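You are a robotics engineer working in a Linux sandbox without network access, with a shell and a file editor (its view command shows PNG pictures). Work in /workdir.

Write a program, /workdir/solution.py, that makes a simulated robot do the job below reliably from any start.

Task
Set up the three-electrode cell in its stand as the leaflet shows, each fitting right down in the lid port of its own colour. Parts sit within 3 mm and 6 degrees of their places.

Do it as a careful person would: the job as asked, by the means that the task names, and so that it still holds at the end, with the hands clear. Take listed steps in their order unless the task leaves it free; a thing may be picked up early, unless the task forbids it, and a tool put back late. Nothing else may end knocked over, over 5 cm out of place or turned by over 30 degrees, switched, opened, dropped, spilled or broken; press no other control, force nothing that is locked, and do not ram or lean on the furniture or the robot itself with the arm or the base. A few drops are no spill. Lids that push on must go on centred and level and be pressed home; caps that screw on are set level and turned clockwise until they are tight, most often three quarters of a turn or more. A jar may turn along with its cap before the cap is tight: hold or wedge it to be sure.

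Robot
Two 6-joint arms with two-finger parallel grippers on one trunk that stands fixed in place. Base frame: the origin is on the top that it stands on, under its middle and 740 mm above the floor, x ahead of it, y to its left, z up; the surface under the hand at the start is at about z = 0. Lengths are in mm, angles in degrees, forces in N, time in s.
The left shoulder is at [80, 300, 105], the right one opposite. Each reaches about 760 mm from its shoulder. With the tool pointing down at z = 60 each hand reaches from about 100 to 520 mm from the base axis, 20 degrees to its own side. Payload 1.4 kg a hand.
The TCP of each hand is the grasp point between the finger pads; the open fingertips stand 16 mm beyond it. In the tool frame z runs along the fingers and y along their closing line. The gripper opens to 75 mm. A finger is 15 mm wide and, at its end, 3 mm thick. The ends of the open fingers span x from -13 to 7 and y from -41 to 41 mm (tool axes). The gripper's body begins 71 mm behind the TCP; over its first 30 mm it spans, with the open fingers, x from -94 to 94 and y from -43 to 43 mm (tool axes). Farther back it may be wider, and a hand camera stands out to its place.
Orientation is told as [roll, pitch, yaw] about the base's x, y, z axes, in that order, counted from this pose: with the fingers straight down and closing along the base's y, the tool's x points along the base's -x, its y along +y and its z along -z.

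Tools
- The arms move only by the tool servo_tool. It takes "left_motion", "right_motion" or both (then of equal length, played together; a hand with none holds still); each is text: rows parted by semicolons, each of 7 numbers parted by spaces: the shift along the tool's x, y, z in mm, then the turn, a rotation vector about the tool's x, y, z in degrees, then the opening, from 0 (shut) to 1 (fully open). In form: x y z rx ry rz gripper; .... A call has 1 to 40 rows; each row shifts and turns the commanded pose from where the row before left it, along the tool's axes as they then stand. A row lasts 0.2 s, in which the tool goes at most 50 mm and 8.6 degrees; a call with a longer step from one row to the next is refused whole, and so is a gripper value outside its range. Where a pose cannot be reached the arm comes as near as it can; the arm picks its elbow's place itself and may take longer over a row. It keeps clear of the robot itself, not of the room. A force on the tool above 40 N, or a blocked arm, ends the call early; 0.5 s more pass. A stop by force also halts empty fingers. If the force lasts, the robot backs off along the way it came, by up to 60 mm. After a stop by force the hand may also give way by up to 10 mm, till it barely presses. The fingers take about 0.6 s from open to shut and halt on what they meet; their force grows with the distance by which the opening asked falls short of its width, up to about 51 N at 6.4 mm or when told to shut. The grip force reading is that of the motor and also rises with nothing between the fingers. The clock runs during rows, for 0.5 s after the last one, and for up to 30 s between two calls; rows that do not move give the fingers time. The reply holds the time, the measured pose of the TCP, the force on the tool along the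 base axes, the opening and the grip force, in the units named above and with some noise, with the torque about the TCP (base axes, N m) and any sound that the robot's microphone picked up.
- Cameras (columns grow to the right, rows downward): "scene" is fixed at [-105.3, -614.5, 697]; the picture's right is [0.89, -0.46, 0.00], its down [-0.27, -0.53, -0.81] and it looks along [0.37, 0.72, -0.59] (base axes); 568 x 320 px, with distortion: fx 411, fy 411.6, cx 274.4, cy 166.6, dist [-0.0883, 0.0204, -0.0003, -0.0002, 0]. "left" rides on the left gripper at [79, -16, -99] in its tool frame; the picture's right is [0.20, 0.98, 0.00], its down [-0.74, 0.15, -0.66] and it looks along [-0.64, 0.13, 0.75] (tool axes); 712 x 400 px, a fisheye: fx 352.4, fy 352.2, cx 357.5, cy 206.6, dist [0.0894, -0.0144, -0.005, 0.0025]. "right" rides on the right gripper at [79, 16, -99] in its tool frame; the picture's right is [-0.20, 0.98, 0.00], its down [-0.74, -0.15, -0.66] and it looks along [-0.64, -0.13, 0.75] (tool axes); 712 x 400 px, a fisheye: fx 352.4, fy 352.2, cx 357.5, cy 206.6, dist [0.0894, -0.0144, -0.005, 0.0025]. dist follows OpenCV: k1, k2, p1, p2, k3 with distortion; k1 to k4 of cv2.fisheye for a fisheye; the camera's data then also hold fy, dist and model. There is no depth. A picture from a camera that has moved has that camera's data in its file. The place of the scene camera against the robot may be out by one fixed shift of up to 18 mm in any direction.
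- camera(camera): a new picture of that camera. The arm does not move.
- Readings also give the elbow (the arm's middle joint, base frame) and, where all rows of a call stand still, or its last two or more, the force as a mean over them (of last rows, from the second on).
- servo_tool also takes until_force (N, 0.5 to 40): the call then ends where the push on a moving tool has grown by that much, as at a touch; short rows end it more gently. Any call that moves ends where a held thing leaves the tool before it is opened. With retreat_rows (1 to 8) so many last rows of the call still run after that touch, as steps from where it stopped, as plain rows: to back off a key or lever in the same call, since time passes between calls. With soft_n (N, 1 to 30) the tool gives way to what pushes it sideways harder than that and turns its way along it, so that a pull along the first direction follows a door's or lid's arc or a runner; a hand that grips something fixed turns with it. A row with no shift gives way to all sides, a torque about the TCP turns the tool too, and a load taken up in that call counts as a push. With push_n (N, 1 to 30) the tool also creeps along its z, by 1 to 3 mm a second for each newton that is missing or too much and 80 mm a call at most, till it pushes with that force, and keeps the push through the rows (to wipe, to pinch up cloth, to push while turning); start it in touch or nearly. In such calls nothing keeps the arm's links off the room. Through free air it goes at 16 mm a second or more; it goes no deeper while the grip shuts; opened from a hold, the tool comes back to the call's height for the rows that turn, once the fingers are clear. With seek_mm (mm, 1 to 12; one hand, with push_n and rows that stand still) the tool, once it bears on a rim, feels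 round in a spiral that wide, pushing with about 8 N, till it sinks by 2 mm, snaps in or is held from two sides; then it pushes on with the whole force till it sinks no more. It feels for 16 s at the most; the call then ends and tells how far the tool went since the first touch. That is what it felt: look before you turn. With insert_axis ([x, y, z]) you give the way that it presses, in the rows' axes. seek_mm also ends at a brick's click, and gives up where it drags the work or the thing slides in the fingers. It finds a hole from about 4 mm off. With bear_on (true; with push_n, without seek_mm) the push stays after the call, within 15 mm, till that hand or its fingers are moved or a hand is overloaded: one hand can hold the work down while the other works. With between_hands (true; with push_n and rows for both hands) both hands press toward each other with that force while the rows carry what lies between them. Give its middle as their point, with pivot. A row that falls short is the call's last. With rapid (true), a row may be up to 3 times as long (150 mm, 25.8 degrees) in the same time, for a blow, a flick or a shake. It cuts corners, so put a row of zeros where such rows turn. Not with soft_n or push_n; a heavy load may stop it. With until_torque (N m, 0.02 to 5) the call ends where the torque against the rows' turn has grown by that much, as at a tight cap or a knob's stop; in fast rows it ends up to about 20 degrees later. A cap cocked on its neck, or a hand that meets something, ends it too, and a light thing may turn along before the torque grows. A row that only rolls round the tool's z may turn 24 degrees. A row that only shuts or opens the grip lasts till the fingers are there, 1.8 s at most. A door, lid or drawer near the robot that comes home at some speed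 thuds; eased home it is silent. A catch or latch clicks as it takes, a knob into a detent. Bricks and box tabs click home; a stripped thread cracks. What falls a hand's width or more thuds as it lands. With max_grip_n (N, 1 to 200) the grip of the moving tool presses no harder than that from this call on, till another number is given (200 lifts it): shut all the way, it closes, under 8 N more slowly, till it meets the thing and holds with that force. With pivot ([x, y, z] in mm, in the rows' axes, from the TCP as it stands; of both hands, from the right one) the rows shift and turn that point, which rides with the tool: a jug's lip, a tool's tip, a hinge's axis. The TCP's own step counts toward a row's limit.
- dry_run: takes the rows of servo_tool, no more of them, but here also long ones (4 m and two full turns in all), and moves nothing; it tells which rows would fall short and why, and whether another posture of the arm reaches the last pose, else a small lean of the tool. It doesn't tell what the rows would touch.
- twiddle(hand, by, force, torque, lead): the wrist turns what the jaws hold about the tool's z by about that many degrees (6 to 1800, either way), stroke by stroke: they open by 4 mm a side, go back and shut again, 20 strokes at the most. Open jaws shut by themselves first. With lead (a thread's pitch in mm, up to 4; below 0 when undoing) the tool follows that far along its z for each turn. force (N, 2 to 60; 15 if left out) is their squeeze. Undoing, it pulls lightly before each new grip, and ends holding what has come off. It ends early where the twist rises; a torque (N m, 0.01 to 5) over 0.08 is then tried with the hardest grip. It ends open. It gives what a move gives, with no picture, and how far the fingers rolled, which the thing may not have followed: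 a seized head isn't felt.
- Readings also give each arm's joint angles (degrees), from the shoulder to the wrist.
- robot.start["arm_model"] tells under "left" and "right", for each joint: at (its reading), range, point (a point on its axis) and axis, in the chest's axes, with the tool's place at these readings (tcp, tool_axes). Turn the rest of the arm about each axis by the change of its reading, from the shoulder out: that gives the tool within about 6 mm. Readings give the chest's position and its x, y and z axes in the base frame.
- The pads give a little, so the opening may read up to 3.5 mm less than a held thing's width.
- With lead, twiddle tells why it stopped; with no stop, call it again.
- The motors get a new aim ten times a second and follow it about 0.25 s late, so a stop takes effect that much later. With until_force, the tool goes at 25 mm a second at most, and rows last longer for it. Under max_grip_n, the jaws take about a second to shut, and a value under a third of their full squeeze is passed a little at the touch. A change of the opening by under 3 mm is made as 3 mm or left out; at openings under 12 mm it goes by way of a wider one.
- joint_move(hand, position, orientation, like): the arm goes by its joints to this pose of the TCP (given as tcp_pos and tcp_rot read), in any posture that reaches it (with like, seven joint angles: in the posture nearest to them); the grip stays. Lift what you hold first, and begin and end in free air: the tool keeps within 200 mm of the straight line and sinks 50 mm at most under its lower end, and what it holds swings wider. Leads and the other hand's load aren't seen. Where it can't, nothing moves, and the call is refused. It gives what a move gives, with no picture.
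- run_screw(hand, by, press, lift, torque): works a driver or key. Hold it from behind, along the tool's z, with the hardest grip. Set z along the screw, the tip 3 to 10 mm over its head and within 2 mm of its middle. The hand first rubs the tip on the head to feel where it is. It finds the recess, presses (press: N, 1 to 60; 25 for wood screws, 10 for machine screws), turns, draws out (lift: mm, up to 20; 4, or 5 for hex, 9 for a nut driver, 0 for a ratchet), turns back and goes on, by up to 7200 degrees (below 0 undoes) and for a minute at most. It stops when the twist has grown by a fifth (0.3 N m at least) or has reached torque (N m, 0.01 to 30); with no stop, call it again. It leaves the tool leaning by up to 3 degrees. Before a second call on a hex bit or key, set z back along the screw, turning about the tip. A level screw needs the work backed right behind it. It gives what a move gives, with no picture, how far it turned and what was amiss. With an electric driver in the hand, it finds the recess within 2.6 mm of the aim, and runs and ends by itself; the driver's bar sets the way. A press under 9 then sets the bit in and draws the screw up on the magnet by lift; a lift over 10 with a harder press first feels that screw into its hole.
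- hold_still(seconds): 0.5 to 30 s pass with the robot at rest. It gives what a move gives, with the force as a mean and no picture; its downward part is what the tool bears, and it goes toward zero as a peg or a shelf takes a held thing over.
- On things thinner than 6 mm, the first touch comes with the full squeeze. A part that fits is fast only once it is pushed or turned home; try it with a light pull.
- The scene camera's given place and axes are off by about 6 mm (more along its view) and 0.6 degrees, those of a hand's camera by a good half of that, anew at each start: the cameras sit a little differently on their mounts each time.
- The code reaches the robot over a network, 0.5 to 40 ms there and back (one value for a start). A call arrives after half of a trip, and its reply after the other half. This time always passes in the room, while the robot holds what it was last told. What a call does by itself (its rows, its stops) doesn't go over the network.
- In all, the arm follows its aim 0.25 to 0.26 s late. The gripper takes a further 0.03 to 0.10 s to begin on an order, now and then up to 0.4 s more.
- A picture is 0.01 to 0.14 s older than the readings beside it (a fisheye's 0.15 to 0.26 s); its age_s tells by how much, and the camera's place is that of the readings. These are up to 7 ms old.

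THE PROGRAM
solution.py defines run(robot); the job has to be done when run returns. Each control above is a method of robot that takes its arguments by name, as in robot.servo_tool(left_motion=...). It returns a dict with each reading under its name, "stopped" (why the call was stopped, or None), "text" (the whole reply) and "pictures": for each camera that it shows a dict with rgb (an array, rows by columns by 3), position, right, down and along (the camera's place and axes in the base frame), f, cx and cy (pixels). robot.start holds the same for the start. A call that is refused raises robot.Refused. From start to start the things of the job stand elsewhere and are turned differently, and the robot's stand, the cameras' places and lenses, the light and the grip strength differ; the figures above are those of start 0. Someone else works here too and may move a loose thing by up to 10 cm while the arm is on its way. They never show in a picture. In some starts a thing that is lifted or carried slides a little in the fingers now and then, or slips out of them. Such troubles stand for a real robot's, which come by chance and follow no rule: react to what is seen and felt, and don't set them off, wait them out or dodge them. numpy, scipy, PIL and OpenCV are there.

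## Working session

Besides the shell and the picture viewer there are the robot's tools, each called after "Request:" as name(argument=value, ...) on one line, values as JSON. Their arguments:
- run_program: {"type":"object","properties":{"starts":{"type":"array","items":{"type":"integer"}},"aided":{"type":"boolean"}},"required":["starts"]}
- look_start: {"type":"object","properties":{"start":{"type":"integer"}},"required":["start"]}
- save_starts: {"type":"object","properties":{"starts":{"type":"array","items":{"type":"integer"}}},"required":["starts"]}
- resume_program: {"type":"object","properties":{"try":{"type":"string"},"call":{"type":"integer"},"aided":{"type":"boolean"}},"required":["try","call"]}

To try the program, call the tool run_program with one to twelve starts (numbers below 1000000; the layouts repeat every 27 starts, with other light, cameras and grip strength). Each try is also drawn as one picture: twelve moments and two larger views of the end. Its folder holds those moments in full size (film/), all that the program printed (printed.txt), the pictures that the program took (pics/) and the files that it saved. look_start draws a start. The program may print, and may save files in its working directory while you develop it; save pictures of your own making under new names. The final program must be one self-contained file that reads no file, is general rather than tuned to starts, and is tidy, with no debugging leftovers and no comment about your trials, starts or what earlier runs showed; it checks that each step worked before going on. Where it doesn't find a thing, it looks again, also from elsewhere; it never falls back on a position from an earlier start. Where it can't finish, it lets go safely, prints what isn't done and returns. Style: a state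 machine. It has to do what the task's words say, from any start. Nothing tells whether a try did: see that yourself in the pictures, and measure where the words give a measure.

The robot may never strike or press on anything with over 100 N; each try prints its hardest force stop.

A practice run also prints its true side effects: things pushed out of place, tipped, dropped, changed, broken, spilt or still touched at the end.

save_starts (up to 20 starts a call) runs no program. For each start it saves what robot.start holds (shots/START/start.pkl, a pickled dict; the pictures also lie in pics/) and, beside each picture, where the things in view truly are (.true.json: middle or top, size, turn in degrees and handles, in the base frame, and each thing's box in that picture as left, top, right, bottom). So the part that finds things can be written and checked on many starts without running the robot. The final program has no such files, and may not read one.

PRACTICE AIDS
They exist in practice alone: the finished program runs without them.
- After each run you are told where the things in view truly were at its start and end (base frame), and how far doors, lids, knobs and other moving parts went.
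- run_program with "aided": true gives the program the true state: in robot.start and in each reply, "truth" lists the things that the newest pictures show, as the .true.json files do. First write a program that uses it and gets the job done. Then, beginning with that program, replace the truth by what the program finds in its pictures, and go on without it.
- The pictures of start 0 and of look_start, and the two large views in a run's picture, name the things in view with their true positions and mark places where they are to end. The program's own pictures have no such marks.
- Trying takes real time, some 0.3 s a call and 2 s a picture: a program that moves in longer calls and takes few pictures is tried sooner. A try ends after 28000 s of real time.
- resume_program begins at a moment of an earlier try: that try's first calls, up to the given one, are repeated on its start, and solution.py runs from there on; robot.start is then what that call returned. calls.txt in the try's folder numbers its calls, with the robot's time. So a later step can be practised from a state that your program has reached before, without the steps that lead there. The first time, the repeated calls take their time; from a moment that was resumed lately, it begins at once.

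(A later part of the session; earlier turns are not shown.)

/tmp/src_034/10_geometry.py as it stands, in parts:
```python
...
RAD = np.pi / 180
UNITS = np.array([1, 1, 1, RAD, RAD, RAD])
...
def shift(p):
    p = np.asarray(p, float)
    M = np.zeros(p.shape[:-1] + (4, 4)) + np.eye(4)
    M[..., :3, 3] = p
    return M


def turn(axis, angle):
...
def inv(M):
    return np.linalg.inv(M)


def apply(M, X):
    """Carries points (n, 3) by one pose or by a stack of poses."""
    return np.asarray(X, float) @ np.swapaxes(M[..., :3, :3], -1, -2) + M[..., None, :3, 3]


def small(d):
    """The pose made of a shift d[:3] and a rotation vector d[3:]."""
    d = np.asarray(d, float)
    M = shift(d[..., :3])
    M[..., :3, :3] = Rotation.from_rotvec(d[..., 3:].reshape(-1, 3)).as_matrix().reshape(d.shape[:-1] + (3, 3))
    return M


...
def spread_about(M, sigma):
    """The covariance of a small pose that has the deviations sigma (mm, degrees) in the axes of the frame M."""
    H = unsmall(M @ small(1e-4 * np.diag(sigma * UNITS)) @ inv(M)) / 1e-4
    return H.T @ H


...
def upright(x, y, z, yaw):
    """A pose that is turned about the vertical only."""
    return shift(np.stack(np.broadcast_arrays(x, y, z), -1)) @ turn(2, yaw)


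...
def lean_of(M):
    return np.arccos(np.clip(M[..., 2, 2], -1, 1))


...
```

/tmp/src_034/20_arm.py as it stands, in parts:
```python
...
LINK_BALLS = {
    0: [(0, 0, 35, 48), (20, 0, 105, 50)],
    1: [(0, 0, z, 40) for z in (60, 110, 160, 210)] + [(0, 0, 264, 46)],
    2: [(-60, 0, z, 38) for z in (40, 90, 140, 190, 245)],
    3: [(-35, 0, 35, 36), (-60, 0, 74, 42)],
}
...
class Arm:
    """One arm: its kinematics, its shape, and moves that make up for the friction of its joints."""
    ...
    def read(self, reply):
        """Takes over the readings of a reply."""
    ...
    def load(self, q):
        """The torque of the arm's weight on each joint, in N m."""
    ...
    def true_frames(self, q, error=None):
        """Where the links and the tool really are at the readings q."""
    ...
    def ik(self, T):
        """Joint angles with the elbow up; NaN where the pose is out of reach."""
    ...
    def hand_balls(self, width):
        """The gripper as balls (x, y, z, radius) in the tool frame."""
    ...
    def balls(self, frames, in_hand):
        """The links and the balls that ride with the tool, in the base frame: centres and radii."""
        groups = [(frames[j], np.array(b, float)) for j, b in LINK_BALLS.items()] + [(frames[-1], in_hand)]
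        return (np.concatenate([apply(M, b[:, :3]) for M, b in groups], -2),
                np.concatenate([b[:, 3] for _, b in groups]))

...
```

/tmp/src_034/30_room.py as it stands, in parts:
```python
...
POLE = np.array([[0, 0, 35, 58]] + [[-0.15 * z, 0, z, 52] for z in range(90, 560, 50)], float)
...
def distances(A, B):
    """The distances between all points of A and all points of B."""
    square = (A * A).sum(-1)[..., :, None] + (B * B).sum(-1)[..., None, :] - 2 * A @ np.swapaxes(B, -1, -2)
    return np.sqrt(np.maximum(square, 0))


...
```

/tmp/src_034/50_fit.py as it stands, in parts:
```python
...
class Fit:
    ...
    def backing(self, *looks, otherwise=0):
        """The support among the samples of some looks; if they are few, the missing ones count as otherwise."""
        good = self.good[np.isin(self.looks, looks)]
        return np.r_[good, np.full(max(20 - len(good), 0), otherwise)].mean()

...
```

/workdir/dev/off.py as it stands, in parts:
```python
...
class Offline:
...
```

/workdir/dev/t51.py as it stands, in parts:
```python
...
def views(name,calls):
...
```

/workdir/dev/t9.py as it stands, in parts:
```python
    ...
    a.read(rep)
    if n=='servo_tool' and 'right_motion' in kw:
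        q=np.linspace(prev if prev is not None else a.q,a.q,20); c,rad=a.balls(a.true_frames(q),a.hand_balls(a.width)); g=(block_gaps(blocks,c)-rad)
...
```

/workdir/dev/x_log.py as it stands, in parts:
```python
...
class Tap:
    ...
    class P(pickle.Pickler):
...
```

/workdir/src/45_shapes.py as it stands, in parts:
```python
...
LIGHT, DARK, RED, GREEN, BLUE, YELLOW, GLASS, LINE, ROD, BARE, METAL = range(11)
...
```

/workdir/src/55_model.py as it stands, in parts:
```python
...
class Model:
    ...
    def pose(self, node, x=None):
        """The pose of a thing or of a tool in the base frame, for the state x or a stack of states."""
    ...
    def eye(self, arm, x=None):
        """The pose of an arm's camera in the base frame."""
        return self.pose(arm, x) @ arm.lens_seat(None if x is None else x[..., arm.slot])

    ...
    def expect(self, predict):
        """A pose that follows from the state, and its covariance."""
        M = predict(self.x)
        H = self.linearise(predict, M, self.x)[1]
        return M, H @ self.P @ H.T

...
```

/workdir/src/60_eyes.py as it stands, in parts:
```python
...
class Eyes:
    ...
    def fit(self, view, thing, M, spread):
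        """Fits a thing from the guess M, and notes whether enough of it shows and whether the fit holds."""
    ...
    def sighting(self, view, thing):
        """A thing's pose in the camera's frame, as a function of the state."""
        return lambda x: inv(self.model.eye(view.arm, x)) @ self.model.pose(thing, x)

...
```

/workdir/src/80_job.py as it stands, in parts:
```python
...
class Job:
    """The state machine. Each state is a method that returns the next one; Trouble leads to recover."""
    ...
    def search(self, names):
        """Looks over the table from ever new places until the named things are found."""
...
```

```bash
cd /workdir; cat > dev/t54.py <<'E'
from off import *
r=Offline('036_start22',0)
j=Job(r)
arm=j.arms[1]
nrm=np.array([1,-1,0])/2**.5
for c in (76,77,84,97,98,99,100,101,103,104,105,106,107,109,110,111,112,155):
    n,k,rep=r.log[c-1-r.base]
    arm.read(rep); C,R=arm.balls(arm.true_frames(arm.q),arm.hand_balls(0)); e=C@nrm+R
    print(c,e.max().round(),e.argmax(),C[e.argmax()].round(),end=' | ')
arm.read(r.start); C,R=arm.balls(arm.true_frames(arm.q),arm.hand_balls(75)); print('\nstart',(C@nrm+R).max())
for c in (112,113,115,116):
    n,k,rep=r.log[c-1-r.base]
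    print(c,k['right_motion'].split(';')[:2]); print(rep['text'][:700].replace('\n',' / '))
E
cd dev && python3 t54.py; grep -v "found \[\]\|perched \[\]" ../runs/036_start2/notes.txt | cut -c1-230 | sed -n 20,75p
```

```text
76 603.0 13 [ 374. -420.  379.] | 77 600.0 13 [ 361. -429.  374.] | 84 607.0 13 [ 274. -525.  370.] | 97 604.0 30 [ 543. -309.  364.] | 98 607.0 26 [ 454. -378.  445.] | 99 607.0 23 [ 431. -397.  359.] | 100 604.0 30 [ 474. -378.  246.] | 101 603.0 13 [ 432. -361.  423.] | 103 604.0 13 [ 432. -362.  425.] | 104 602.0 13 [ 424. -369.  424.] | 105 603.0 13 [ 414. -379.  420.] | 106 604.0 13 [ 414. -380.  422.] | 107 606.0 13 [ 414. -385.  421.] | 109 603.0 13 [ 411. -382.  386.] | 110 604.0 13 [ 411. -383.  390.] | 111 604.0 13 [ 411. -383.  393.] | 112 605.0 13 [ 412. -385.  393.] | 155 604.0 13 [ 409. -386.  391.] | 
start 538.3357356367544
112 ['-14.0093 4.9430 2.7238 -1.8722 -2.0429 3.8732 0.0000', ' -7.5823 4.7332 1.8946 -1.8970 -0.1488 5.1959 0.0000']
time: 416.9 / left_tcp_pos: [350.5, 231.5, 205.7] / left_tcp_rot: [-28.3, 43.7, 64.8] / left_contact_force: [-1.1, 0.5, -0.3] / left_wrist_torque: [-0.06, 0.0, 0.0] / left_gripper_width: 75.0 / left_grasp_force: 0.1 / left_joint angles: [-17.2, 5.2, 0.0, 101.5, 78.7, 39.7, 56.6] / left_elbow: [102.2, 313.2, 368.0] / right_tcp_pos: [341.0, -346.5, 215.4] / right_tcp_rot: [3.7, -6.3, -36.2] / right_contact_force: [-18.1, 14.2, -14.2] / right_wrist_torque: [0.1, 0.63, 0.03] / right_gripper_width: 0.0 / right_grasp_force: 0.0 / right_joint angles: [-13.4, 8.6, 0.0, 73.7, 90.5, 89.0, 22.6] / right_elbow: [118.1, -314.2, 366.0] / right joints allow a turn about the tool's z of: [0.0, 0.0] / the right forearm leant on something, up t
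113 ['-9.0945 2.0013 1.6499 -1.3115 -2.4813 3.8136 0.0000', ' -8.8167 2.1480 4.4142 -1.2833 -1.9183 5.2477 0.0000']
time: 417.6 / left_tcp_pos: [350.6, 231.5, 205.7] / left_tcp_rot: [-28.3, 43.7, 64.8] / left_contact_force: [0.2, -0.4, -0.4] / left_wrist_torque: [0.01, -0.02, 0.04] / left_gripper_width: 75.0 / left_grasp_force: 0.1 / left_joint angles: [-17.2, 5.2, 0.0, 101.5, 78.7, 39.7, 56.6] / left_elbow: [102.2, 313.2, 368.0] / right_tcp_pos: [340.3, -345.8, 213.5] / right_tcp_rot: [3.7, -6.6, -35.4] / right_contact_force: [5.0, -0.5, 5.4] / right_wrist_torque: [-0.01, 0.07, 0.06] / right_gripper_width: 0.0 / right_grasp_force: 0.0 / right_joint angles: [-13.1, 8.0, 0.0, 74.8, 89.7, 89.1, 22.1] / right_elbow: [114.9, -313.0, 366.0] / right hand out of reach, approached as far as the arm can: row 1 (row 1: joint 4 at its end (1 is at t
115 ['-13.6723 5.9399 2.2660 -2.0037 -1.6140 3.4784 0.0000', ' -10.5269 2.1032 2.5744 -1.4830 0.0075 5.2218 0.0000']
time: 425.4 / left_tcp_pos: [350.6, 231.4, 205.7] / left_tcp_rot: [-28.3, 43.7, 64.8] / left_contact_force: [0.8, 1.0, -0.1] / left_wrist_torque: [-0.03, 0.02, -0.01] / left_gripper_width: 75.0 / left_grasp_force: 0.1 / left_joint angles: [-17.2, 5.2, 0.0, 101.6, 78.7, 39.7, 56.6] / left_elbow: [102.2, 313.2, 368.0] / right_tcp_pos: [340.5, -345.8, 213.3] / right_tcp_rot: [3.7, -6.7, -35.4] / right_contact_force: [4.1, 0.4, 2.9] / right_wrist_torque: [-0.02, 0.05, 0.07] / right_gripper_width: 0.0 / right_grasp_force: 0.0 / right_joint angles: [-13.1, 8.0, 0.0, 74.9, 89.5, 89.1, 22.1] / right_elbow: [114.9, -313.0, 366.0] / right hand out of reach, approached as far as the arm can: row 1 (row 1: joint 4 at its end (1 is at th
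116 ['-12.8548 5.4170 2.0644 -1.7738 -1.5737 3.4853 0.0000', ' -16.1917 4.9527 2.9795 -2.0131 -1.8377 4.9940 0.0000']
time: 426.1 / left_tcp_pos: [350.6, 231.4, 205.7] / left_tcp_rot: [-28.3, 43.7, 64.8] / left_contact_force: [0.2, 0.7, -0.2] / left_wrist_torque: [0.02, -0.02, -0.01] / left_gripper_width: 75.0 / left_grasp_force: 0.0 / left_joint angles: [-17.2, 5.2, 0.0, 101.6, 78.7, 39.7, 56.6] / left_elbow: [102.2, 313.2, 368.0] / right_tcp_pos: [340.5, -345.9, 213.2] / right_tcp_rot: [3.7, -6.7, -35.4] / right_contact_force: [3.8, -0.7, 3.6] / right_wrist_torque: [-0.01, 0.05, 0.03] / right_gripper_width: 0.0 / right_grasp_force: 0.1 / right_joint angles: [-13.1, 8.0, 0.0, 74.9, 89.5, 89.1, 22.1] / right_elbow: [114.9, -313.0, 366.0] / right hand out of reach, approached as far as the arm can: row 1 (row 1: joint 4 at its end (1 is at t
16 -- recover cell
16 -- retrieve cell
20    look l sta+ blu+ rac+ cel-
20 Setback: the cell is not where it was.
20 -- recover cell
22 -- choose cell
24       found [(np.float64(0.8), np.float64(0.89), np.int64(103), array([259., 260.,  28.]), array([0.7, 0.7, 0. ]))]
24    look l sta+ cel+
24 left tilt 97 rise 62
24 -- approach cell
26       found [(np.float64(0.77), np.float64(0.94), np.int64(103), array([251., 260.,  28.]), array([0.7, 0.7, 0. ]))]
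26    look l sta+ cel+
28    look l cel+
28 -- grasp cell
29 grip miss [-0.2  0.3  0.8]
30 width 56.2 25.5
30 -- lift cell
31       truth [290.0, 288.0, 90.0] 134.0 90 inhand [-13.2  -0.4  -1.1]
31 -- carry cell
32       truth [278.0, 287.0, 90.0] -95.0 90 inhand [-12.2   0.1  -1.3]
33       truth [278.0, 287.0, 90.0] -95.0 90 inhand [-12.1  -0.4  -1.7]
33       fit cell 0.64 n48 su1 [-0.2 -0.7 -0.3 -0.3 -0.2 -0.1]
33    look l sta+ cel+
34       truth [278.0, 287.0, 90.0] -95.0 90 inhand [-11.8  -0.1  -1.6]
35       truth [278.0, 287.0, 90.0] -95.0 90 inhand [-11.7  -0.   -1.6]
35       fit cell 0.81 n67 su3 [-0.1 -0.1 -0.5  0.3 -0.1  0.1]
35    look r sta+ cel+
35 -- lower cell
36       truth [276.0, 287.0, 29.0] -95.0 90 inhand [-10.9  -0.6  -1.5]
36 down [-0.78 -0.21  1.43] [-2.9 -1.2  0. ]
37       truth [276.0, 287.0, 29.0] -95.0 90 inhand [-11.   -0.8  -1.7]
37       fit cell 0.86 n68 su1 [ 0.7  0.3 -0.5  0.1  0.   0.1]
37    look r sta+ cel+
37 seen [-0.1  -0.21  1.32] lean 0.1 lid -144.7 [ 101.  -264.7]
37 -- release cell
38       truth [276.0, 285.0, 29.0] -94.0 90 inhand [-10.7  -2.3  -2.3]
39 -- choose cell
39 left tilt 61 rise 102
39 -- approach cell
41    look l lid+
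43    look l sta+ lid+ cel+
43 -- grasp cell
44    TEXT 44 ["left hand out of reach, approached as far as the arm can: row 6 (row 6: the arm would meet the robot's body; short by 8.0 mm and 0.0 degrees)"]
44 Setback: the left arm stopped short (out of reach).
44 -- recover cell
46 -- choose cell
46 left tilt 54 rise 102
46 -- approach cell
49    look l lid+
51    look l sta+ lid+ cel+
51 -- grasp cell
52 grip miss [ 0.  -0.4 -1.1]
53 width 56.2 25.1
53 -- lift cell
54    TEXT 54 ["left hand out of reach, approached as far as the arm can: row 6 (row 6: the arm would meet the robot's body; short by 7.0 mm and 0.0 degrees)"]
54       truth [272.0, 286.0, 48.0] -93.0 89 inhand [-0.1 -2.5  8.9]
```

```bash
cd /workdir; cat > dev/t55.py <<'E'
from off import *
import re,os
def poses_of(arm,rep0,text):
    arm.read(rep0); T=arm.tcp.copy(); out=[]
    for row in text.split(';'):
        v=np.array(row.split(),float); T=T@small(v[:6]*UNITS); out.append(T)
    return np.array(out)
if __name__=='__main__':
  for f in sorted(glob.glob('/workdir/runs/0[23]*/log.pkl')):
    name=f.split('/')[-2]; n=int(name.split('start')[1])
    if n%27 not in (1,3,22,26): continue
    try: start,(base,log),snaps=pickle.load(open(f,'rb'))
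    except Exception as e: print(name,'?'); continue
    class R: pass
    r=R(); r.start=start; arms={s:Arm(r,s) for s in('left','right')}
    nrm=np.array([1,-1,0])/2**.5; last=start; best=[]
    for c,(nm,k,rep) in enumerate(log):
        if nm!='servo_tool' or not isinstance(rep,dict): continue
        for s,arm in arms.items():
            if s+'_motion' in k:
                q=arm.ik(poses_of(arm,last,k[s+'_motion'])); q=q[~np.isnan(q).any(1)]
                if len(q):
                    C,Rr=arm.balls(arm.true_frames(q),arm.hand_balls(arm.width)); best.append((int((C@nrm+Rr).max()),s[0],c+base+1))
        last=rep
    print(name,len(log),sorted(best)[::-1][:4])
E
cd dev && python3 t55.py; grep -c . ../runs/036_start2/notes.txt; grep -H "robot's body" ../runs/*/notes.txt | sed 's/TEXT.*row \([0-9]*\):/row \1/' | cut -c9-120 | awk '{k=$1; sub(/:.*/,"",k); n[k]++; if(n[k]<4) print}'
```

```text
021_start2001 221 [(535, 'r', 2), (530, 'r', 220), (525, 'r', 221), (472, 'r', 138)]
026_start2020 226 [(536, 'r', 2), (519, 'r', 226), (467, 'r', 200), (466, 'r', 153)]
026_start2024 289 [(537, 'r', 289), (535, 'r', 2), (475, 'r', 81), (474, 'r', 110)]
026_start2026 228 [(536, 'r', 2), (519, 'r', 228), (465, 'r', 111), (465, 'r', 80)]
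027_start2020 243 [(536, 'r', 2), (533, 'r', 243), (489, 'r', 67), (467, 'r', 214)]
027_start2026 366 [(536, 'r', 2), (525, 'r', 366), (492, 'r', 9), (486, 'r', 13)]
030_start1 236 [(535, 'r', 2), (523, 'r', 236), (493, 'r', 9), (488, 'r', 13)]
030_start3 222 [(535, 'r', 2), (530, 'r', 11), (523, 'r', 24), (522, 'r', 222)]
031_start1 284 [(612, 'r', 13), (596, 'r', 42), (535, 'r', 2), (522, 'r', 284)]
031_start3 281 [(643, 'r', 13), (604, 'r', 17), (601, 'r', 19), (590, 'r', 15)]
033_start22 99 [(535, 'r', 2), (463, 'r', 83), (462, 'r', 64), (420, 'r', 5)]
036_start22 176 [(808, 'r', 142), (808, 'r', 135), (800, 'r', 133), (797, 'r', 125)]
156
016_start2/notes.txt:23    row 9 the arm would meet the robot's body; short by 8.0 mm and 2.0 degrees)"]
016_start2/notes.txt:25    row 6 the arm would meet the robot's body; short by 4.0 mm and 0.0 degrees)"]
016_start2/notes.txt:26    row 1 the arm would meet the robot's body; short by 5.0 mm and 4.0 degrees)"]
023_start2009/notes.txt:15    row 8 the arm would meet the robot's body; short by 3.0 mm and 1.0 degrees)"]
024_start2009/notes.txt:15    row 10 the arm would meet the robot's body; short by 6.0 mm and 1.0 degrees)"]
025_start2009/notes.txt:15    row 10 the arm would meet the robot's body; short by 6.0 mm and 1.0 degrees)"]
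027_start2013/notes.txt:47    row 13 the arm would meet the robot's body; short by 15.0 mm and 3.0 degrees)"]
033_start24/notes.txt:65    row 28 the arm would meet the robot's body; short by 4.0 mm and 0.0 degrees)"]
033_start24/notes.txt:71    row 31 the arm would meet the robot's body; short by 4.0 mm and 0.0 degrees)"]
033_start24/notes.txt:77    row 29 the arm would meet the robot's body; short by 5.0 mm and 0.0 degrees)"]
036_start2/notes.txt:44    row 6 the arm would meet the robot's body; short by 8.0 mm and 0.0 degrees)"]
036_start2/notes.txt:54    row 6 the arm would meet the robot's body; short by 7.0 mm and 0.0 degrees)"]
036_start2/notes.txt:55    row 1 the arm would meet the robot's body; short by 5.0 mm and 0.0 degrees)"]
036_start9/notes.txt:21    row 9 the arm would meet the robot's body; short by 4.0 mm and 0.0 degrees)"]
```

```bash
cd /workdir; cat > dev/t56.py <<'E'
from t55 import *
seen={}
for f in sorted(glob.glob('/workdir/runs/0[23]*/log.pkl')):
    name=f.split('/')[-2]; n=int(name.split('start')[1])
    if int(name[:3]) not in (21,26,27,28,29,30): continue
    try: start,(base,log),snaps=pickle.load(open(f,'rb'))
    except Exception as e: continue
    L=None
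    for nm,k,rep in [(0,0,start)]+log:
        for t in (rep.get('truth') or []) if isinstance(rep,dict) else []:
            if t['name']=='leaflet': L=t
        if L: break
    if not L:
        import json
        for g in glob.glob('/workdir/shots/%d/pics/*.true.json'%(n%27))+glob.glob('/workdir/shots/%d/pics/*.true.json'%(n%27+27)):
            for t in json.load(open(g))['things']:
                if t['name']=='leaflet': L=t
    if not L: continue
    c=[v for kk,v in L.items() if kk in('centre','center','middle','top','pos','position')][0]; yaw=[v for kk,v in L.items() if 'turn' in kk or 'yaw' in kk][0]
    M=upright(c[0],c[1],0,yaw*RAD)@shift([0,-97,0])
    class R: pass
    r=R(); r.start=start; arms={s:Arm(r,s) for s in('left','right')}
    free=np.vstack([np.c_[a.balls(a.true_frames(a.q),a.hand_balls(a.width))] for a in arms.values()]+[np.c_[apply(M,[(-230,194,0),(230,194,0)]),[0,0]]])
    ang=np.clip(yaw+90+np.arange(-25,26,12.5),-45,45)*RAD; N=np.c_[np.cos(ang),np.sin(ang),0*ang]
    D=(free[:,:3]@N.T+free[:,3:]).max(0)
    best=[]
    for c_,(nm,k,rep) in enumerate(log):
        if nm!='servo_tool' or not isinstance(rep,dict): continue
        for s,arm in arms.items():
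            if s+'_motion' in k:
                arm.read(rep); C,Rr=arm.balls(arm.true_frames(arm.q),arm.hand_balls(arm.width)); e=(C@N.T+Rr[:,None]-D).max(0)
                best.append((int(e.max()),s[0],c_+base+1,int(ang[e.argmax()]/RAD)))
    best=sorted(b for b in best if 3<b[2]<len(log)-2)[::-1]
    if best and best[0][0]>-30: print(name,n%27,yaw,D.round(),best[:3])
E
cd dev && python3 t56.py
```

```text
030_start3 3 -131.0 [536. 536. 549. 572. 688.] [(-9, 'r', 11, -45), (-40, 'r', 9, -45), (-71, 'r', 187, -45)]
```

```bash
cd /workdir; cat > dev/t57.py <<'E'
from t55 import *
import re
def gaps(arm,q):
    C,Rr=arm.balls(arm.true_frames(q),arm.hand_balls(arm.width)); up=len(LINK_BALLS[0])+len(LINK_BALLS[1]); h=len(Rr)-len(arm.hand_balls(0))
    own=distances(C[...,h:,:],C[...,:up,:])-Rr[h:,None]-Rr[:up]
    pole=distances(C[...,2:,:],POLE[:,:3])-Rr[2:,None]-POLE[:,3]
    return own,pole
if __name__=='__main__':
  for name in ('016_start2','023_start2009','024_start2009','027_start2013','033_start24','036_start2','036_start9'):
    start,(base,log),snaps=pickle.load(open('/workdir/runs/%s/log.pkl'%name,'rb'))
    class R: pass
    r=R(); r.start=start; arms={s:Arm(r,s) for s in('left','right')}; last=start; cnt=0
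    for c,(nm,k,rep) in enumerate(log):
        if not isinstance(rep,dict): continue
        m=re.search(r"(left|right) hand out of reach.*row (\d+): the arm would meet",rep['text'])
        if m and cnt<3:
            cnt+=1; arm=arms[m[1]]; P=poses_of(arm,last,k[m[1]+'_motion']); q=arm.ik(P[int(m[2])-1]); own,pole=gaps(arm,q)
            o=np.unravel_index(own.argmin(),own.shape); other=arms['left' if m[1]=='right' else 'right']; other.read(rep)
            C,Rr=arm.balls(arm.true_frames(q),arm.hand_balls(arm.width)); C2,R2=other.balls(other.true_frames(other.q),other.hand_balls(other.width))
            print(name,c+1,m[1][0],'row',m[2],'own %.0f'%own.min(),o,arm.hand_balls(arm.width)[o[0]].round(),'pole %.0f'%pole.min(),'other %.0f'%(distances(C,C2)-Rr[:,None]-R2).min(),'w',arm.width,(q/RAD).round())
        last=rep
E
cd dev && python3 t57.py
```

```text
Traceback (most recent call last):
  File "/workdir/dev/t57.py", line 17, in <module>
    cnt+=1; arm=arms[m[1]]; P=poses_of(arm,last,k[m[1]+'_motion']); q=arm.ik(P[int(m[2])-1]); own,pole=gaps(arm,q)
                              ~~~~~~~~^^^^^^^^^^^^^^^^^^^^^^^^^^^^
  File "/workdir/dev/t55.py", line 4, in poses_of
    arm.read(rep0); T=arm.tcp.copy(); out=[]
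    ~~~~~~~~^^^^^^
  File "/workdir/src/20_arm.py", line 64, in read
    self.tcp = shift(reply[self.side + "_tcp_pos"])
                     ~~~~~^^^^^^^^^^^^^^^^^^^^^^^^
KeyError: 'left_tcp_pos'
```

```bash
cd /workdir/dev; sed -i "s/if not isinstance(rep,dict): continue/if not isinstance(rep,dict) or 'left_tcp_pos' not in rep: continue/" t57.py; python3 t57.py
```

```text
016_start2 23 l row 9 own -12 (np.int64(12), np.int64(1)) [  79.  -15. -100.   19.] pole 185 other 294 w 75.1 [ 11. -26. 142.  48.   0.  -4.]
016_start2 25 l row 6 own -11 (np.int64(12), np.int64(1)) [  79.  -15. -100.   19.] pole 186 other 294 w 75.1 [ 10. -26. 142.  48.   0.  -5.]
016_start2 26 l row 1 own -8 (np.int64(12), np.int64(1)) [  79.  -15. -100.   19.] pole 186 other 292 w 75.1 [  9. -27. 139.  52.  -1.  -5.]
023_start2009 15 r row 8 own -5 (np.int64(12), np.int64(1)) [ 80.  17. -98.  19.] pole 193 other 421 w 75.0 [ 28. -25. 141.  46.   3.   4.]
024_start2009 15 r row 10 own -6 (np.int64(12), np.int64(1)) [ 80.  17. -98.  19.] pole 191 other 421 w 75.0 [ 28. -24. 142.  45.   3.   5.]
027_start2013 47 r row 13 own 229 (np.int64(0), np.int64(6)) [ -44.    0. -170.   35.] pole 54 other 45 w 0.0 [ 80.  28.  93.  25. -33. -21.]
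033_start24 65 r row 28 own 14 (np.int64(12), np.int64(1)) [ 79.  16. -99.  19.] pole 155 other 80 w 56.3 [ 52. -35. 154.  37.  26.  27.]
033_start24 71 r row 31 own 17 (np.int64(12), np.int64(1)) [ 79.  16. -99.  19.] pole 151 other 70 w 56.3 [ 51. -35. 153.  37.  24.  27.]
033_start24 77 r row 29 own 17 (np.int64(12), np.int64(1)) [ 79.  16. -99.  19.] pole 150 other 109 w 56.3 [ 55. -40. 155.  37.  30.  29.]
036_start2 44 l row 6 own 1 (np.int64(12), np.int64(1)) [  79.  -15. -100.   19.] pole 207 other 65 w 75.1 [ -3. -29. 146.  36.   1.  -0.]
036_start2 54 l row 6 own 0 (np.int64(12), np.int64(1)) [  79.  -15. -100.   19.] pole 220 other 425 w 56.2 [-24. -30. 146.  37. -28.  -5.]
036_start2 55 l row 1 own 1 (np.int64(12), np.int64(1)) [  79.  -15. -100.   19.] pole 220 other 427 w 56.2 [-23. -30. 148.  35. -28.  -5.]
036_start9 21 l row 9 own -6 (np.int64(51), np.int64(1)) [ -2.  52. -58.  14.] pole 147 other 75 w 75.1 [ 25. -36. 145.  63.  -8. -50.]
```

```bash
cd /workdir/dev; cat > t58.py <<'E'
from t57 import *
rows=[]
for f in sorted(glob.glob('/workdir/runs/0[23]*/log.pkl')):
    name=f.split('/')[-2]
    if int(name[:3])<26: continue
    try: start,(base,log),snaps=pickle.load(open(f,'rb'))
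    except Exception as e: continue
    class R: pass
    r=R(); r.start=start; arms={s:Arm(r,s) for s in('left','right')}; last=start; best=[]
    for c,(nm,k,rep) in enumerate(log):
        if not isinstance(rep,dict) or 'left_tcp_pos' not in rep: continue
        if nm=='servo_tool' and not rep['stopped'] and 'out of reach' not in rep['text'] and base==0:
            for s,arm in arms.items():
                if s+'_motion' in k:
                    q=arm.ik(poses_of(arm,last,k[s+'_motion'])); q=q[~np.isnan(q).any(1)]; q=q[q[:,2]>125*RAD]
                    if len(q):
                        own=gaps(arm,q)[0].min((1,2)); i=own.argmin(); best.append((int(own[i]),int(q[:,2].max()/RAD),c+1))
        last=rep
    if best and min(best)[0]<30 or best and max(b[1] for b in best)>148: print(name,sorted(best)[:3],max(b[1] for b in best))
E
python3 t58.py
```

```text
026_start2018 [(28, 134, 35), (29, 131, 33), (30, 140, 45)] 140
026_start2021 [(14, 134, 151), (17, 139, 47), (19, 129, 100)] 139
026_start2023 [(8, 138, 31), (11, 137, 33), (12, 135, 29)] 140
026_start2039 [(6, 140, 29), (6, 141, 47), (7, 139, 31)] 141
027_start2013 [(11, 138, 39), (14, 136, 42), (14, 137, 41)] 139
027_start2014 [(7, 139, 40), (9, 138, 42), (10, 137, 43)] 139
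027_start2015 [(22, 131, 100), (22, 134, 74), (24, 130, 102)] 154
027_start2016 [(14, 133, 139), (17, 132, 141), (18, 127, 205)] 142
027_start2022 [(16, 137, 219), (17, 134, 207), (17, 136, 210)] 164
027_start2023 [(8, 138, 31), (12, 135, 29), (12, 137, 33)] 149
027_start2026 [(63, 131, 225), (68, 172, 163), (69, 129, 228)] 172
029_start3026 [(23, 134, 27), (26, 129, 123), (27, 132, 25)] 142
030_start20 [(28, 133, 38), (30, 140, 48), (31, 132, 40)] 140
030_start3 [(15, 130, 161), (19, 129, 162), (21, 128, 163)] 131
030_start6 [(27, 139, 15), (29, 138, 17), (29, 139, 16)] 139
030_start9 [(15, 139, 16), (15, 140, 15), (16, 131, 232)] 140
031_start1 [(72, 165, 59), (76, 164, 61), (77, 163, 57)] 165
031_start12 [(16, 140, 31), (17, 139, 33), (17, 140, 32)] 140
031_start20 [(30, 132, 53), (31, 140, 63), (33, 130, 51)] 149
031_start3 [(11, 131, 242), (12, 131, 244), (15, 130, 245)] 140
031_start6 [(15, 140, 15), (18, 138, 17), (18, 139, 16)] 145
031_start9 [(11, 140, 15), (13, 140, 16), (16, 139, 17)] 140
032_start11 [(11, 142, 15), (13, 140, 17), (14, 141, 16)] 142
032_start17 [(23, 133, 67), (24, 140, 33), (25, 138, 31)] 141
032_start2 [(0, 146, 40), (3, 144, 41), (4, 143, 42)] 146
032_start23 [(13, 139, 45), (14, 137, 43), (15, 138, 47)] 139
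032_start25 [(10, 138, 50), (14, 135, 48), (14, 137, 52)] 139
032_start5 [(21, 133, 42), (24, 132, 44), (26, 129, 87)] 144
032_start8 [(19, 131, 195), (19, 138, 31), (21, 131, 198)] 138
032_start9 [(12, 140, 15), (13, 139, 16), (15, 139, 17)] 142
033_start10 [(29, 141, 17), (29, 142, 15), (29, 142, 16)] 142
033_start15 [(0, 142, 39), (3, 140, 41), (3, 141, 40)] 143
033_start18 [(21, 141, 91), (23, 139, 89), (23, 140, 93)] 147
033_start2 [(15, 152, 17), (35, 150, 20), (35, 151, 19)] 152
033_start24 [(-8, 149, 133), (-2, 145, 121), (-2, 146, 139)] 153
036_start13 [(16, 141, 11), (20, 139, 13), (21, 140, 12)] 141
036_start17 [(22, 140, 25), (24, 139, 26), (25, 140, 46)] 143
036_start2 [(2, 141, 50), (3, 139, 42), (3, 142, 45)] 153
036_start4073 [(13, 139, 33), (17, 138, 35), (19, 136, 31)] 139
036_start5 [(8, 144, 33), (11, 133, 25), (11, 146, 27)] 146
036_start7 [(23, 145, 62), (25, 142, 52), (26, 144, 57)] 147
036_start9 [(-6, 143, 22), (-5, 142, 23), (11, 132, 19)] 165
```

```bash
cd /workdir; cp -r src /tmp/src_036; cat dev/ed.py; cat dev/t52.py | head -50; grep -v "found \[\]" runs/036_start25/notes.txt | cut -c1-200 | sed -n 14,50p
```

```text
def sub(f,a,b):
    import glob
    f=glob.glob('/workdir/src/%s*'%f)[0] if f[0].isdigit() else '/workdir/'+f
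    s=open(f).read(); assert s.count(a)==1,(f,a,s.count(a)); open(f,'w').write(s.replace(a,b))
def between(f,a,b,new):
    import glob
    f=glob.glob('/workdir/src/%s*'%f)[0] if f[0].isdigit() else '/workdir/'+f
    s=open(f).read(); assert s.count(a)==1,(f,a,s.count(a)); i=s.index(a); j=s.index(b,i+1) if b else len(s); open(f,'w').write(s[:i]+new+s[j:])
from t51 import *
LEAN=shift([12.3,0,57])@turn(1,58*RAD)@shift([0,0,-35])
PER=[(turn(2,a*RAD)@LEAN,spread_about(inv(LEAN),np.array([1,1,0.7,1.2,1.2,6.]))) for a in range(0,360,15)]
PER+=[(shift(p),doubt(5,5,.3,.5,.5,0)) for p in np.vstack([circle(13,35,6),circle(27,35,12)])]
if __name__=='__main__':
  C=[('033_start4',range(37,66)),('033_start5',range(22,50)),('033_start13',range(18,48)),('033_start7',range(32,62)),('033_start0',range(0,40)),('033_start24',range(0,30)),('031_start1',range(0,40)),('031_start6',range(0,40))]
  for name,calls in C[int(sys.argv[1])::2]:
    print(name)
    for c,j,arm,v,T in views(name,calls):
        st=j.things['stand']; S=j.model.pose(st); t=time.time(); F=[]
        for k,(P,sp) in enumerate(PER):
            M,spread=j.model.expect(lambda x: j.eyes.sighting(v,st)(x)@P)
            F.append((j.eyes.fit(v,j.things['cell'],M,spread+sp),k))
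        eye=inv(S)@j.model.eye(arm); line=''
        for part in F[:24],F[24:]:
            f,k=max(part,key=lambda p:p[0].support+p[0].backing(LINE) if p[0].count>40 else 0); W=eye@f.M
            line+=' | %2d s%.2f l%.2f n%d sh%.1f su%2.0f %s %.0f'%(k,f.support,f.backing(LINE),f.count,f.share,min(f.surprise,99),apply(W,[(0,0,35)])[0].round(),lean_of(W)/RAD)
        print(' ',c,'e%.0f'%(np.arcsin(unit(eye[:3,3])[2])/RAD),line,flush=True)
16 -- lift cell
17       truth [314.0, -139.0, 96.0] -44.0 1 inhand [ 3.7  1.3 11.5]
17 -- carry cell
17    LET GO ('cell', 'carry', 8) of 13 [259.7, -271.6, 124.2] [([251.0, -284.0, 57.0], 53)]
18    STOP 18 test: let go
18       truth [251.0, -284.0, 57.0] -64.0 53 inhand [ 32.3 -11.2  62.2]
18 Setback: the right arm stopped short (test: let go).
18 -- recover cell
18 -- retrieve cell
22    look r sta+ cel-
22       perched []
22 Setback: the cell is not where it was.
22 -- recover cell
24 -- choose cell
26       perched []
26    look r sta+ gre+ blu+ red+ rac+
28       perched []
28    look r sta+ lid+
30       perched [(np.float64(0.6), np.float64(0.71), array([ -9., -15.,  38.]))]
30    look r sta+ gre+ red+ rac+ cel+
30 right tilt 3 rise 62
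30 -- approach cell
32    look r 
34    look r sta+ cel-
34 -- retrieve cell
38    look r sta+ cel-
38       perched []
38 Setback: the cell is not where it was.
38 -- recover cell
40 -- choose cell
42       perched []
42    look r sta+ lid+
44       perched []
44    look r sta+ lid+
46       perched []
46    look r sta+ red+ rac+
48       perched []
```

```bash
cd /workdir; cat src/10_geometry.py | sed -n 1,114p; sed -n 1,104p src/55_model.py
```

```text
"""Sets up the three-electrode cell: the glass cell into its stand, the lid onto the cell with its black port towards
the stand's label, then the stopper, the gas tube and the three electrodes, each into the port of its own colour.

The arms' readings are too rough for the fits, so everything goes by the hand cameras. Edge models of the things are
fitted to each picture, and one Kalman filter keeps their poses together with the errors of both arms. One arm carries a
part while the other one watches it from the side. Job is the state machine; for each part it runs through

    choose, approach, grasp, lift, carry, align, enter, lower, release, check

after one survey, and it ends with inspect and finish. A step that fails leads to recover or retrieve.
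Lengths are in mm and poses are 4 x 4 matrices; angles are in radians unless degrees are named.
"""
from contextlib import suppress
from functools import cached_property

import numpy as np
import cv2
from scipy.spatial.transform import Rotation

RAD = np.pi / 180
UNITS = np.array([1, 1, 1, RAD, RAD, RAD])
UP = np.array([0, 0, 1.0])
RNG = np.random.default_rng(0)


class Trouble(Exception):
    """A step did not work out; the state machine decides what comes next."""


# ---------------------------------------------------------------- geometry

def shift(p):
    p = np.asarray(p, float)
    M = np.zeros(p.shape[:-1] + (4, 4)) + np.eye(4)
    M[..., :3, 3] = p
    return M


def turn(axis, angle):
    angle = np.asarray(angle, float)
    M = np.zeros(angle.shape + (4, 4)) + np.eye(4)
    i, j = (axis + 1) % 3, (axis + 2) % 3
    M[..., i, i] = M[..., j, j] = np.cos(angle)
    M[..., j, i] = np.sin(angle)
    M[..., i, j] = -M[..., j, i]
    return M


def inv(M):
    return np.linalg.inv(M)


def apply(M, X):
    """Carries points (n, 3) by one pose or by a stack of poses."""
    return np.asarray(X, float) @ np.swapaxes(M[..., :3, :3], -1, -2) + M[..., None, :3, 3]


def small(d):
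    """The pose made of a shift d[:3] and a rotation vector d[3:]."""
    d = np.asarray(d, float)
    M = shift(d[..., :3])
    M[..., :3, :3] = Rotation.from_rotvec(d[..., 3:].reshape(-1, 3)).as_matrix().reshape(d.shape[:-1] + (3, 3))
    return M


def unsmall(M):
    """The shift and the rotation vector of a pose."""
    w = Rotation.from_matrix(M[..., :3, :3].reshape(-1, 3, 3)).as_rotvec()
    return np.concatenate([M[..., :3, 3], w.reshape(M.shape[:-2] + (3,))], -1)


def spread_about(M, sigma):
    """The covariance of a small pose that has the deviations sigma (mm, degrees) in the axes of the frame M."""
    H = unsmall(M @ small(1e-4 * np.diag(sigma * UNITS)) @ inv(M)) / 1e-4
    return H.T @ H


def norm(X):
    return np.linalg.norm(X, axis=-1)


def unit(X):
    return X / (norm(X)[..., None] + 1e-12)


def wrap(angle, period=2 * np.pi):
    return (angle + period / 2) % period - period / 2


def upright(x, y, z, yaw):
    """A pose that is turned about the vertical only."""
    return shift(np.stack(np.broadcast_arrays(x, y, z), -1)) @ turn(2, yaw)


def yaw_of(M):
    return np.arctan2(M[..., 1, 0], M[..., 0, 0])


def lean_of(M):
    return np.arccos(np.clip(M[..., 2, 2], -1, 1))


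def lying(M):
    return lean_of(M) > 45 * RAD


def hand_pose(p, yaw, tilt):
    """The tool at p with level jaws, its fingers raised from straight down by tilt towards yaw."""
    return shift(p) @ turn(2, yaw) @ turn(1, np.pi - np.asarray(tilt))


def between(A, B, n):
    """n poses along the straight line from A to B, both ends included."""
    return A @ small(np.linspace(0, 1, n)[:, None] * unsmall(inv(A) @ B))


# ---------------------------------------------------------------- where everything is

class Thing:
    """A part of the job. Its pose is kept relative to its parent: the table (None), another thing or an arm."""

    def __init__(self, name, slot):
        self.name, self.shape, self.slot = name, SHAPES[name], slot
        self.parent, self.local = None, None
        self.lost, self.fell = True, False

    def root(self):
        """The thing at the bottom of the pile that this one belongs to."""
        return self.parent.root() if isinstance(self.parent, Thing) else self

    def placed(self):
        return not self.lost and not self.root().lost


class Model:
    """A Kalman filter over the errors of both arms and the poses of all things."""

    def __init__(self, arms):
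        n = len(ERROR_MEAN)
        self.arms = arms
        self.things = {name: Thing(name, slice(2 * n + 6 * k, 2 * n + 6 * k + 6)) for k, name in enumerate(SHAPES)}
        self.x = np.r_[ERROR_MEAN, ERROR_MEAN, np.zeros(6 * len(SHAPES))]
        self.P = np.diag(np.r_[ERROR_SIGMA, ERROR_SIGMA, np.zeros(6 * len(SHAPES))] ** 2)
        self.last = {arm: arm.q for arm in arms}
        for k, arm in enumerate(arms):
            arm.slot = slice(k * n, k * n + n)
            arm.error = self.x[arm.slot]
            self.update(lambda x: self.pose(arm, x), arm.tcp, np.diag([3.5 ** -2] * 3 + [0] * 3))

    def pose(self, node, x=None):
        """The pose of a thing or of a tool in the base frame, for the state x or a stack of states."""
        x = self.x if x is None else x
        if node is None:
            return np.eye(4)
        if isinstance(node, Arm):
            return node.true_frames(node.q, x[..., node.slot])[-1]
        return self.pose(node.parent, x) @ node.local @ small(x[..., node.slot])

    def eye(self, arm, x=None):
        """The pose of an arm's camera in the base frame."""
        return self.pose(arm, x) @ arm.lens_seat(None if x is None else x[..., arm.slot])

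    def linearise(self, predict, M, x):
        """How far predict(x) is from M, as a small pose, and how that changes with x."""
        d = unsmall(inv(M) @ predict(x + np.vstack([0 * x, 1e-5 * np.eye(len(x))])))
        return d[0], (d[1:] - d[0]).T / 1e-5

    def expect(self, predict):
        """A pose that follows from the state, and its covariance."""
        M = predict(self.x)
        H = self.linearise(predict, M, self.x)[1]
        return M, H @ self.P @ H.T

    def update(self, predict, M, information, pull=np.zeros(6)):
        """Takes in that the pose predict(state) was measured as M."""
        damp = np.linalg.inv(np.eye(6) + information * (0.08 * UNITS) ** 2)
        information, pull, x = damp @ information, damp @ pull, self.x
        for _ in range(3):
            d, H = self.linearise(predict, M, x)
            gain = self.P @ H.T @ np.linalg.inv(np.eye(6) + information @ H @ self.P @ H.T)
            x = self.x + gain @ (pull - information @ (d + H @ (self.x - x)))
        self.x[:] = x
        self.P -= gain @ information @ H @ self.P
        self.P = (self.P + self.P.T) / 2

    def age(self):
        """Lets the unexplained rest of each arm's error fade with the way that the arm has come."""
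        for arm in self.arms:
            if self.last[arm] is not arm.q:
                keep = np.exp(-(effort(arm.q - self.last[arm]) / RAD + 2) / 45)
                k = arm.slot.start + np.r_[REST, STRAY]
                self.x[k] *= keep
                self.P[k] *= keep
                self.P[:, k] *= keep
                self.P[k, k] += (1 - keep ** 2) * ERROR_SIGMA[np.r_[REST, STRAY]] ** 2
                self.last[arm] = arm.q

    def put(self, thing, parent, local, spread):
        """Forgets all about a thing's pose and starts from this one."""
        thing.parent, thing.local, thing.lost = parent, local, False
        self.x[thing.slot] = self.P[thing.slot] = self.P[:, thing.slot] = 0
        self.loosen(thing, spread)

    def loosen(self, thing, spread):
        """Adds to the covariance of a thing's pose."""
        self.P[thing.slot, thing.slot] += spread

    def slack(self, thing):
        """How far a thing may slide unnoticed on the table, in its seat or in the fingers."""
        if isinstance(thing.parent, Arm):
            return spread_about(inv(thing.local), np.array([2, 0.2, 3, 0.4, 5, 0.4])) + doubt(0, 0, 2, 0, 0, 2)
        if thing.parent is None:
            return resting(thing.local, NUDGED)
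        return doubt(0.4, 0.4, 0.2, 1, 1, 4 * (thing.name == "lid"))

    def children(self, parent):
        return [name for name, thing in self.things.items() if thing.parent is parent and not thing.lost]
```

```bash
cd /workdir; cat dev/t51.py; python3 - <<'E'
import re,glob
for f in sorted(glob.glob('/workdir/runs/03[3-6]*/notes.txt')):
    s=open(f).read(); m=re.search(r"LET GO \('cell'.*\[\(\[(.*?)\], (\d+)\)",s)
    if m and 20<int(m[2])<80: print(f.split('/')[-2],m[1],m[2])
E
```

```text
from off import *
import sys
PERCHES=np.concatenate([turn(2,np.arange(0,360,20)*RAD)@shift([12,0,57])@turn(1,58*RAD)@shift([0,0,-35]),shift(np.vstack([circle(13,35,6),circle(27,35,12)]))])
def views(name,calls):
    r=Offline(name,0); last={}; cur=None
    for k,(fn,kw,rep) in enumerate(r.log):
        if fn!='camera':
            for s in('left','right'):
                if s+'_tcp_pos' in rep: last[s]=rep
            continue
        c=k+1; sn=[s for s in r.snaps if s[0]>=c]
        if c not in calls or not sn: continue
        j,_=thaw(sn[0][2],Tap(r))
        for a in j.arms:
            if a.side in last: a.read(last[a.side])
        arm=[a for a in j.arms if a.side==kw['camera']][0]
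        v=View(rep['pictures'][arm.side],arm); j.model.age(); j.things['cell'].lost=True
        if j.eyes.track(v,j.things['stand']).get('stand'): yield c,j,arm,v,[t for t in last[arm.side].get('truth') or [] if t['name']=='glass cell']
if __name__=='__main__':
  C=[('033_start4',range(37,66)),('033_start5',range(22,50)),('033_start13',range(18,48)),('033_start7',range(32,62)),('033_start0',range(0,40)),('033_start24',range(0,30)),('031_start1',range(0,40)),('031_start6',range(0,40))]
  for name,calls in C[int(sys.argv[1])::2]:
    print(name)
    for c,j,arm,v,T in views(name,calls):
        S=j.model.pose(j.things['stand']); t=time.time(); F=[(j.eyes.fit_afresh(v,j.things['cell'],S@P),k) for k,P in enumerate(PERCHES)]; line=''
        eye=inv(S)@j.model.eye(arm)
        for part in F[:18],F[18:]:
            f,k=max(part,key=lambda p:p[0].support+p[0].backing(LINE) if p[0].count>40 else 0); W=j.model.eye(arm)@f.M
            line+=' | %2d s%.2f l%.2f n%d sh%.2f su%2.0f %s %.0f'%(k,f.support,f.backing(LINE),f.count,f.share,min(f.surprise,99),apply(W,[(0,0,35)])[0].round(),lean_of(W)/RAD)
        print(' ',c,'d%.0f e%.0f'%(norm(eye[:3,3]),np.arcsin(unit(eye[:3,3])[2])/RAD),line,'%.0fs'%(time.time()-t),flush=True)
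033_start13 124.0, 111.0, 57.0 57
033_start4 329.0, -233.0, 57.0 59
033_start5 256.0, -335.0, 57.0 58
036_start13 123.0, 112.0, 57.0 59
036_start17 223.0, -247.0, 57.0 59
036_start25 251.0, -284.0, 57.0 53
036_start5 253.0, -332.0, 57.0 59
036_start7 247.0, -254.0, 60.0 60
```

```bash
cd /workdir/dev; cat > t59.py <<'E'
from t51 import *
def lean(o,z,t): return shift([o,0,z])@turn(1,t*RAD)@shift([0,0,-35])
name=sys.argv[1]; calls=range(int(sys.argv[2]),int(sys.argv[3]))
for c,j,arm,v,T in views(name,calls):
    st=j.things['stand']; S=j.model.pose(st); eye=inv(S)@j.model.eye(arm); line=''
    if c==calls[0] or T and line=='': pass
    for L,sg in ((lean(12.3,57,58),[1,1,.7,1.2,1.2,6]),(lean(14,57,53),[1.5,1.5,1,2,2,6]),(lean(13,57.5,56),[2,2,1.2,3,3,6])):
        F=[]
        for a in range(0,360,15):
            P=turn(2,a*RAD)@L; M,spread=j.model.expect(lambda x: j.eyes.sighting(v,st)(x)@P)
            F.append((j.eyes.fit(v,j.things['cell'],M,spread+spread_about(inv(L),np.array(sg,float))),a))
        f,k=max(F,key=lambda p:p[0].support+p[0].backing(LINE) if p[0].count>40 else 0); W=eye@f.M
        line+=' | %3d s%.2f l%.2f su%2.0f %s %.0f>%.0f'%(k,f.support,f.backing(LINE),min(f.surprise,99),apply(W,[(0,0,35)])[0].round(),lean_of(W)/RAD,np.arctan2(W[1,2],W[0,2])/RAD)
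    print(' ',c,line,apply(inv(S),[[v for kk,v in T[0].items() if kk in('centre','center','middle','top','pos','position')][0]])[0].round() if T else '',flush=True)
E
timeout 500 python3 t59.py 036_start25 20 50
```

```text
  22  |  60 s0.71 l0.72 su45 [ 5. 13. 57.] 54>66 |  75 s0.79 l0.74 su 4 [ 4. 13. 56.] 53>65 |  75 s0.76 l0.72 su10 [ 4. 13. 56.] 53>65 [ 6. 11. 57.]
  26  |  60 s0.51 l0.64 su 5 [ 6. 12. 57.] 57>63 | 345 s0.34 l0.40 su 6 [10. -0. 58.] 50>-3 |  60 s0.48 l0.56 su 3 [ 3. 13. 57.] 56>58 [ 6. 11. 57.]
  28  |  60 s0.56 l0.68 su 4 [ 4. 12. 57.] 57>59 |  60 s0.61 l0.76 su 2 [ 5. 13. 57.] 54>60 |  90 s0.64 l0.75 su11 [ 8. 12. 57.] 55>70 [ 6. 11. 57.]
  30  |  60 s0.63 l0.78 su 5 [ 6. 12. 57.] 57>66 |  60 s0.53 l0.80 su 5 [ 7. 12. 57.] 55>69 |  60 s0.56 l0.84 su 4 [ 7. 12. 58.] 55>68 [ 6. 11. 57.]
  34  | 105 s0.32 l0.43 su 4 [-2. 14. 57.] 59>97 | 225 s0.31 l0.43 su17 [-19.  -3.  57.] 54>-144 |  30 s0.39 l0.37 su15 [17.  9. 55.] 66>36 [ 6. 12. 57.]
  38  |  60 s0.78 l0.88 su48 [ 5. 12. 57.] 53>65 |  75 s0.82 l0.87 su 3 [ 5. 12. 57.] 53>65 |  60 s0.83 l0.88 su 6 [ 5. 12. 57.] 53>65 [ 6. 12. 57.]
  42  |  45 s0.40 l0.56 su33 [-1.  7. 57.] 53>60 |  45 s0.40 l0.53 su21 [-1.  7. 58.] 50>58 |   0 s0.38 l0.45 su20 [ 4. -9. 58.] 54>-26 [ 6. 12. 57.]
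  44  |  90 s0.35 l0.33 su16 [ 4.  7. 57.] 56>71 |  60 s0.51 l0.75 su 9 [ 4.  6. 57.] 50>66 | 240 s0.52 l0.48 su27 [ 4.  3. 61.] 42>-108 [ 6. 12. 57.]
  46  |  75 s0.52 l0.72 su 7 [ 6. 12. 57.] 57>64 |  90 s0.52 l0.71 su26 [ 2.  7. 57.] 51>64 |  90 s0.53 l0.72 su22 [ 2.  6. 57.] 51>65 [ 6. 12. 57.]
  48  |  45 s0.39 l0.36 su19 [ 2. 13. 58.] 57>54 |  45 s0.47 l0.48 su18 [ 0. 15. 58.] 51>51 |  45 s0.47 l0.48 su10 [-0. 14. 58.] 55>49 [ 6. 12. 57.]
```

```bash
cd /workdir; ls runs/036_start25/pics | head -30 | tr '\n' ' '; python3 - <<'E'
import cv2,glob,numpy as np
fs=sorted(glob.glob('/workdir/runs/036_start25/pics/*.png'))
fs=[f for f in fs if 'scene' not in f][9:15]
print(fs)
ims=[cv2.imread(f) for f in fs]
cv2.imwrite('/tmp/m.png',np.vstack([np.hstack(ims[i:i+2]) for i in (0,2,4)]))
E
```

```text
000_left.json 000_left.png 000_right.json 000_right.png 000_scene.json 000_scene.png 005_left.json 005_left.png 008_right.json 008_right.png 010_left.json 010_left.png 013_right.json 013_right.png 015_right.json 015_right.png 018_right.json 018_right.png 031_right.json 031_right.png 036_right.json 036_right.png 039_right.json 039_right.png 042_right.json 042_right.png 045_right.json 045_right.png 047_right.json 047_right.png ['/workdir/runs/036_start25/pics/036_right.png', '/workdir/runs/036_start25/pics/039_right.png', '/workdir/runs/036_start25/pics/042_right.png', '/workdir/runs/036_start25/pics/045_right.png', '/workdir/runs/036_start25/pics/047_right.png', '/workdir/runs/036_start25/pics/052_right.png']
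```

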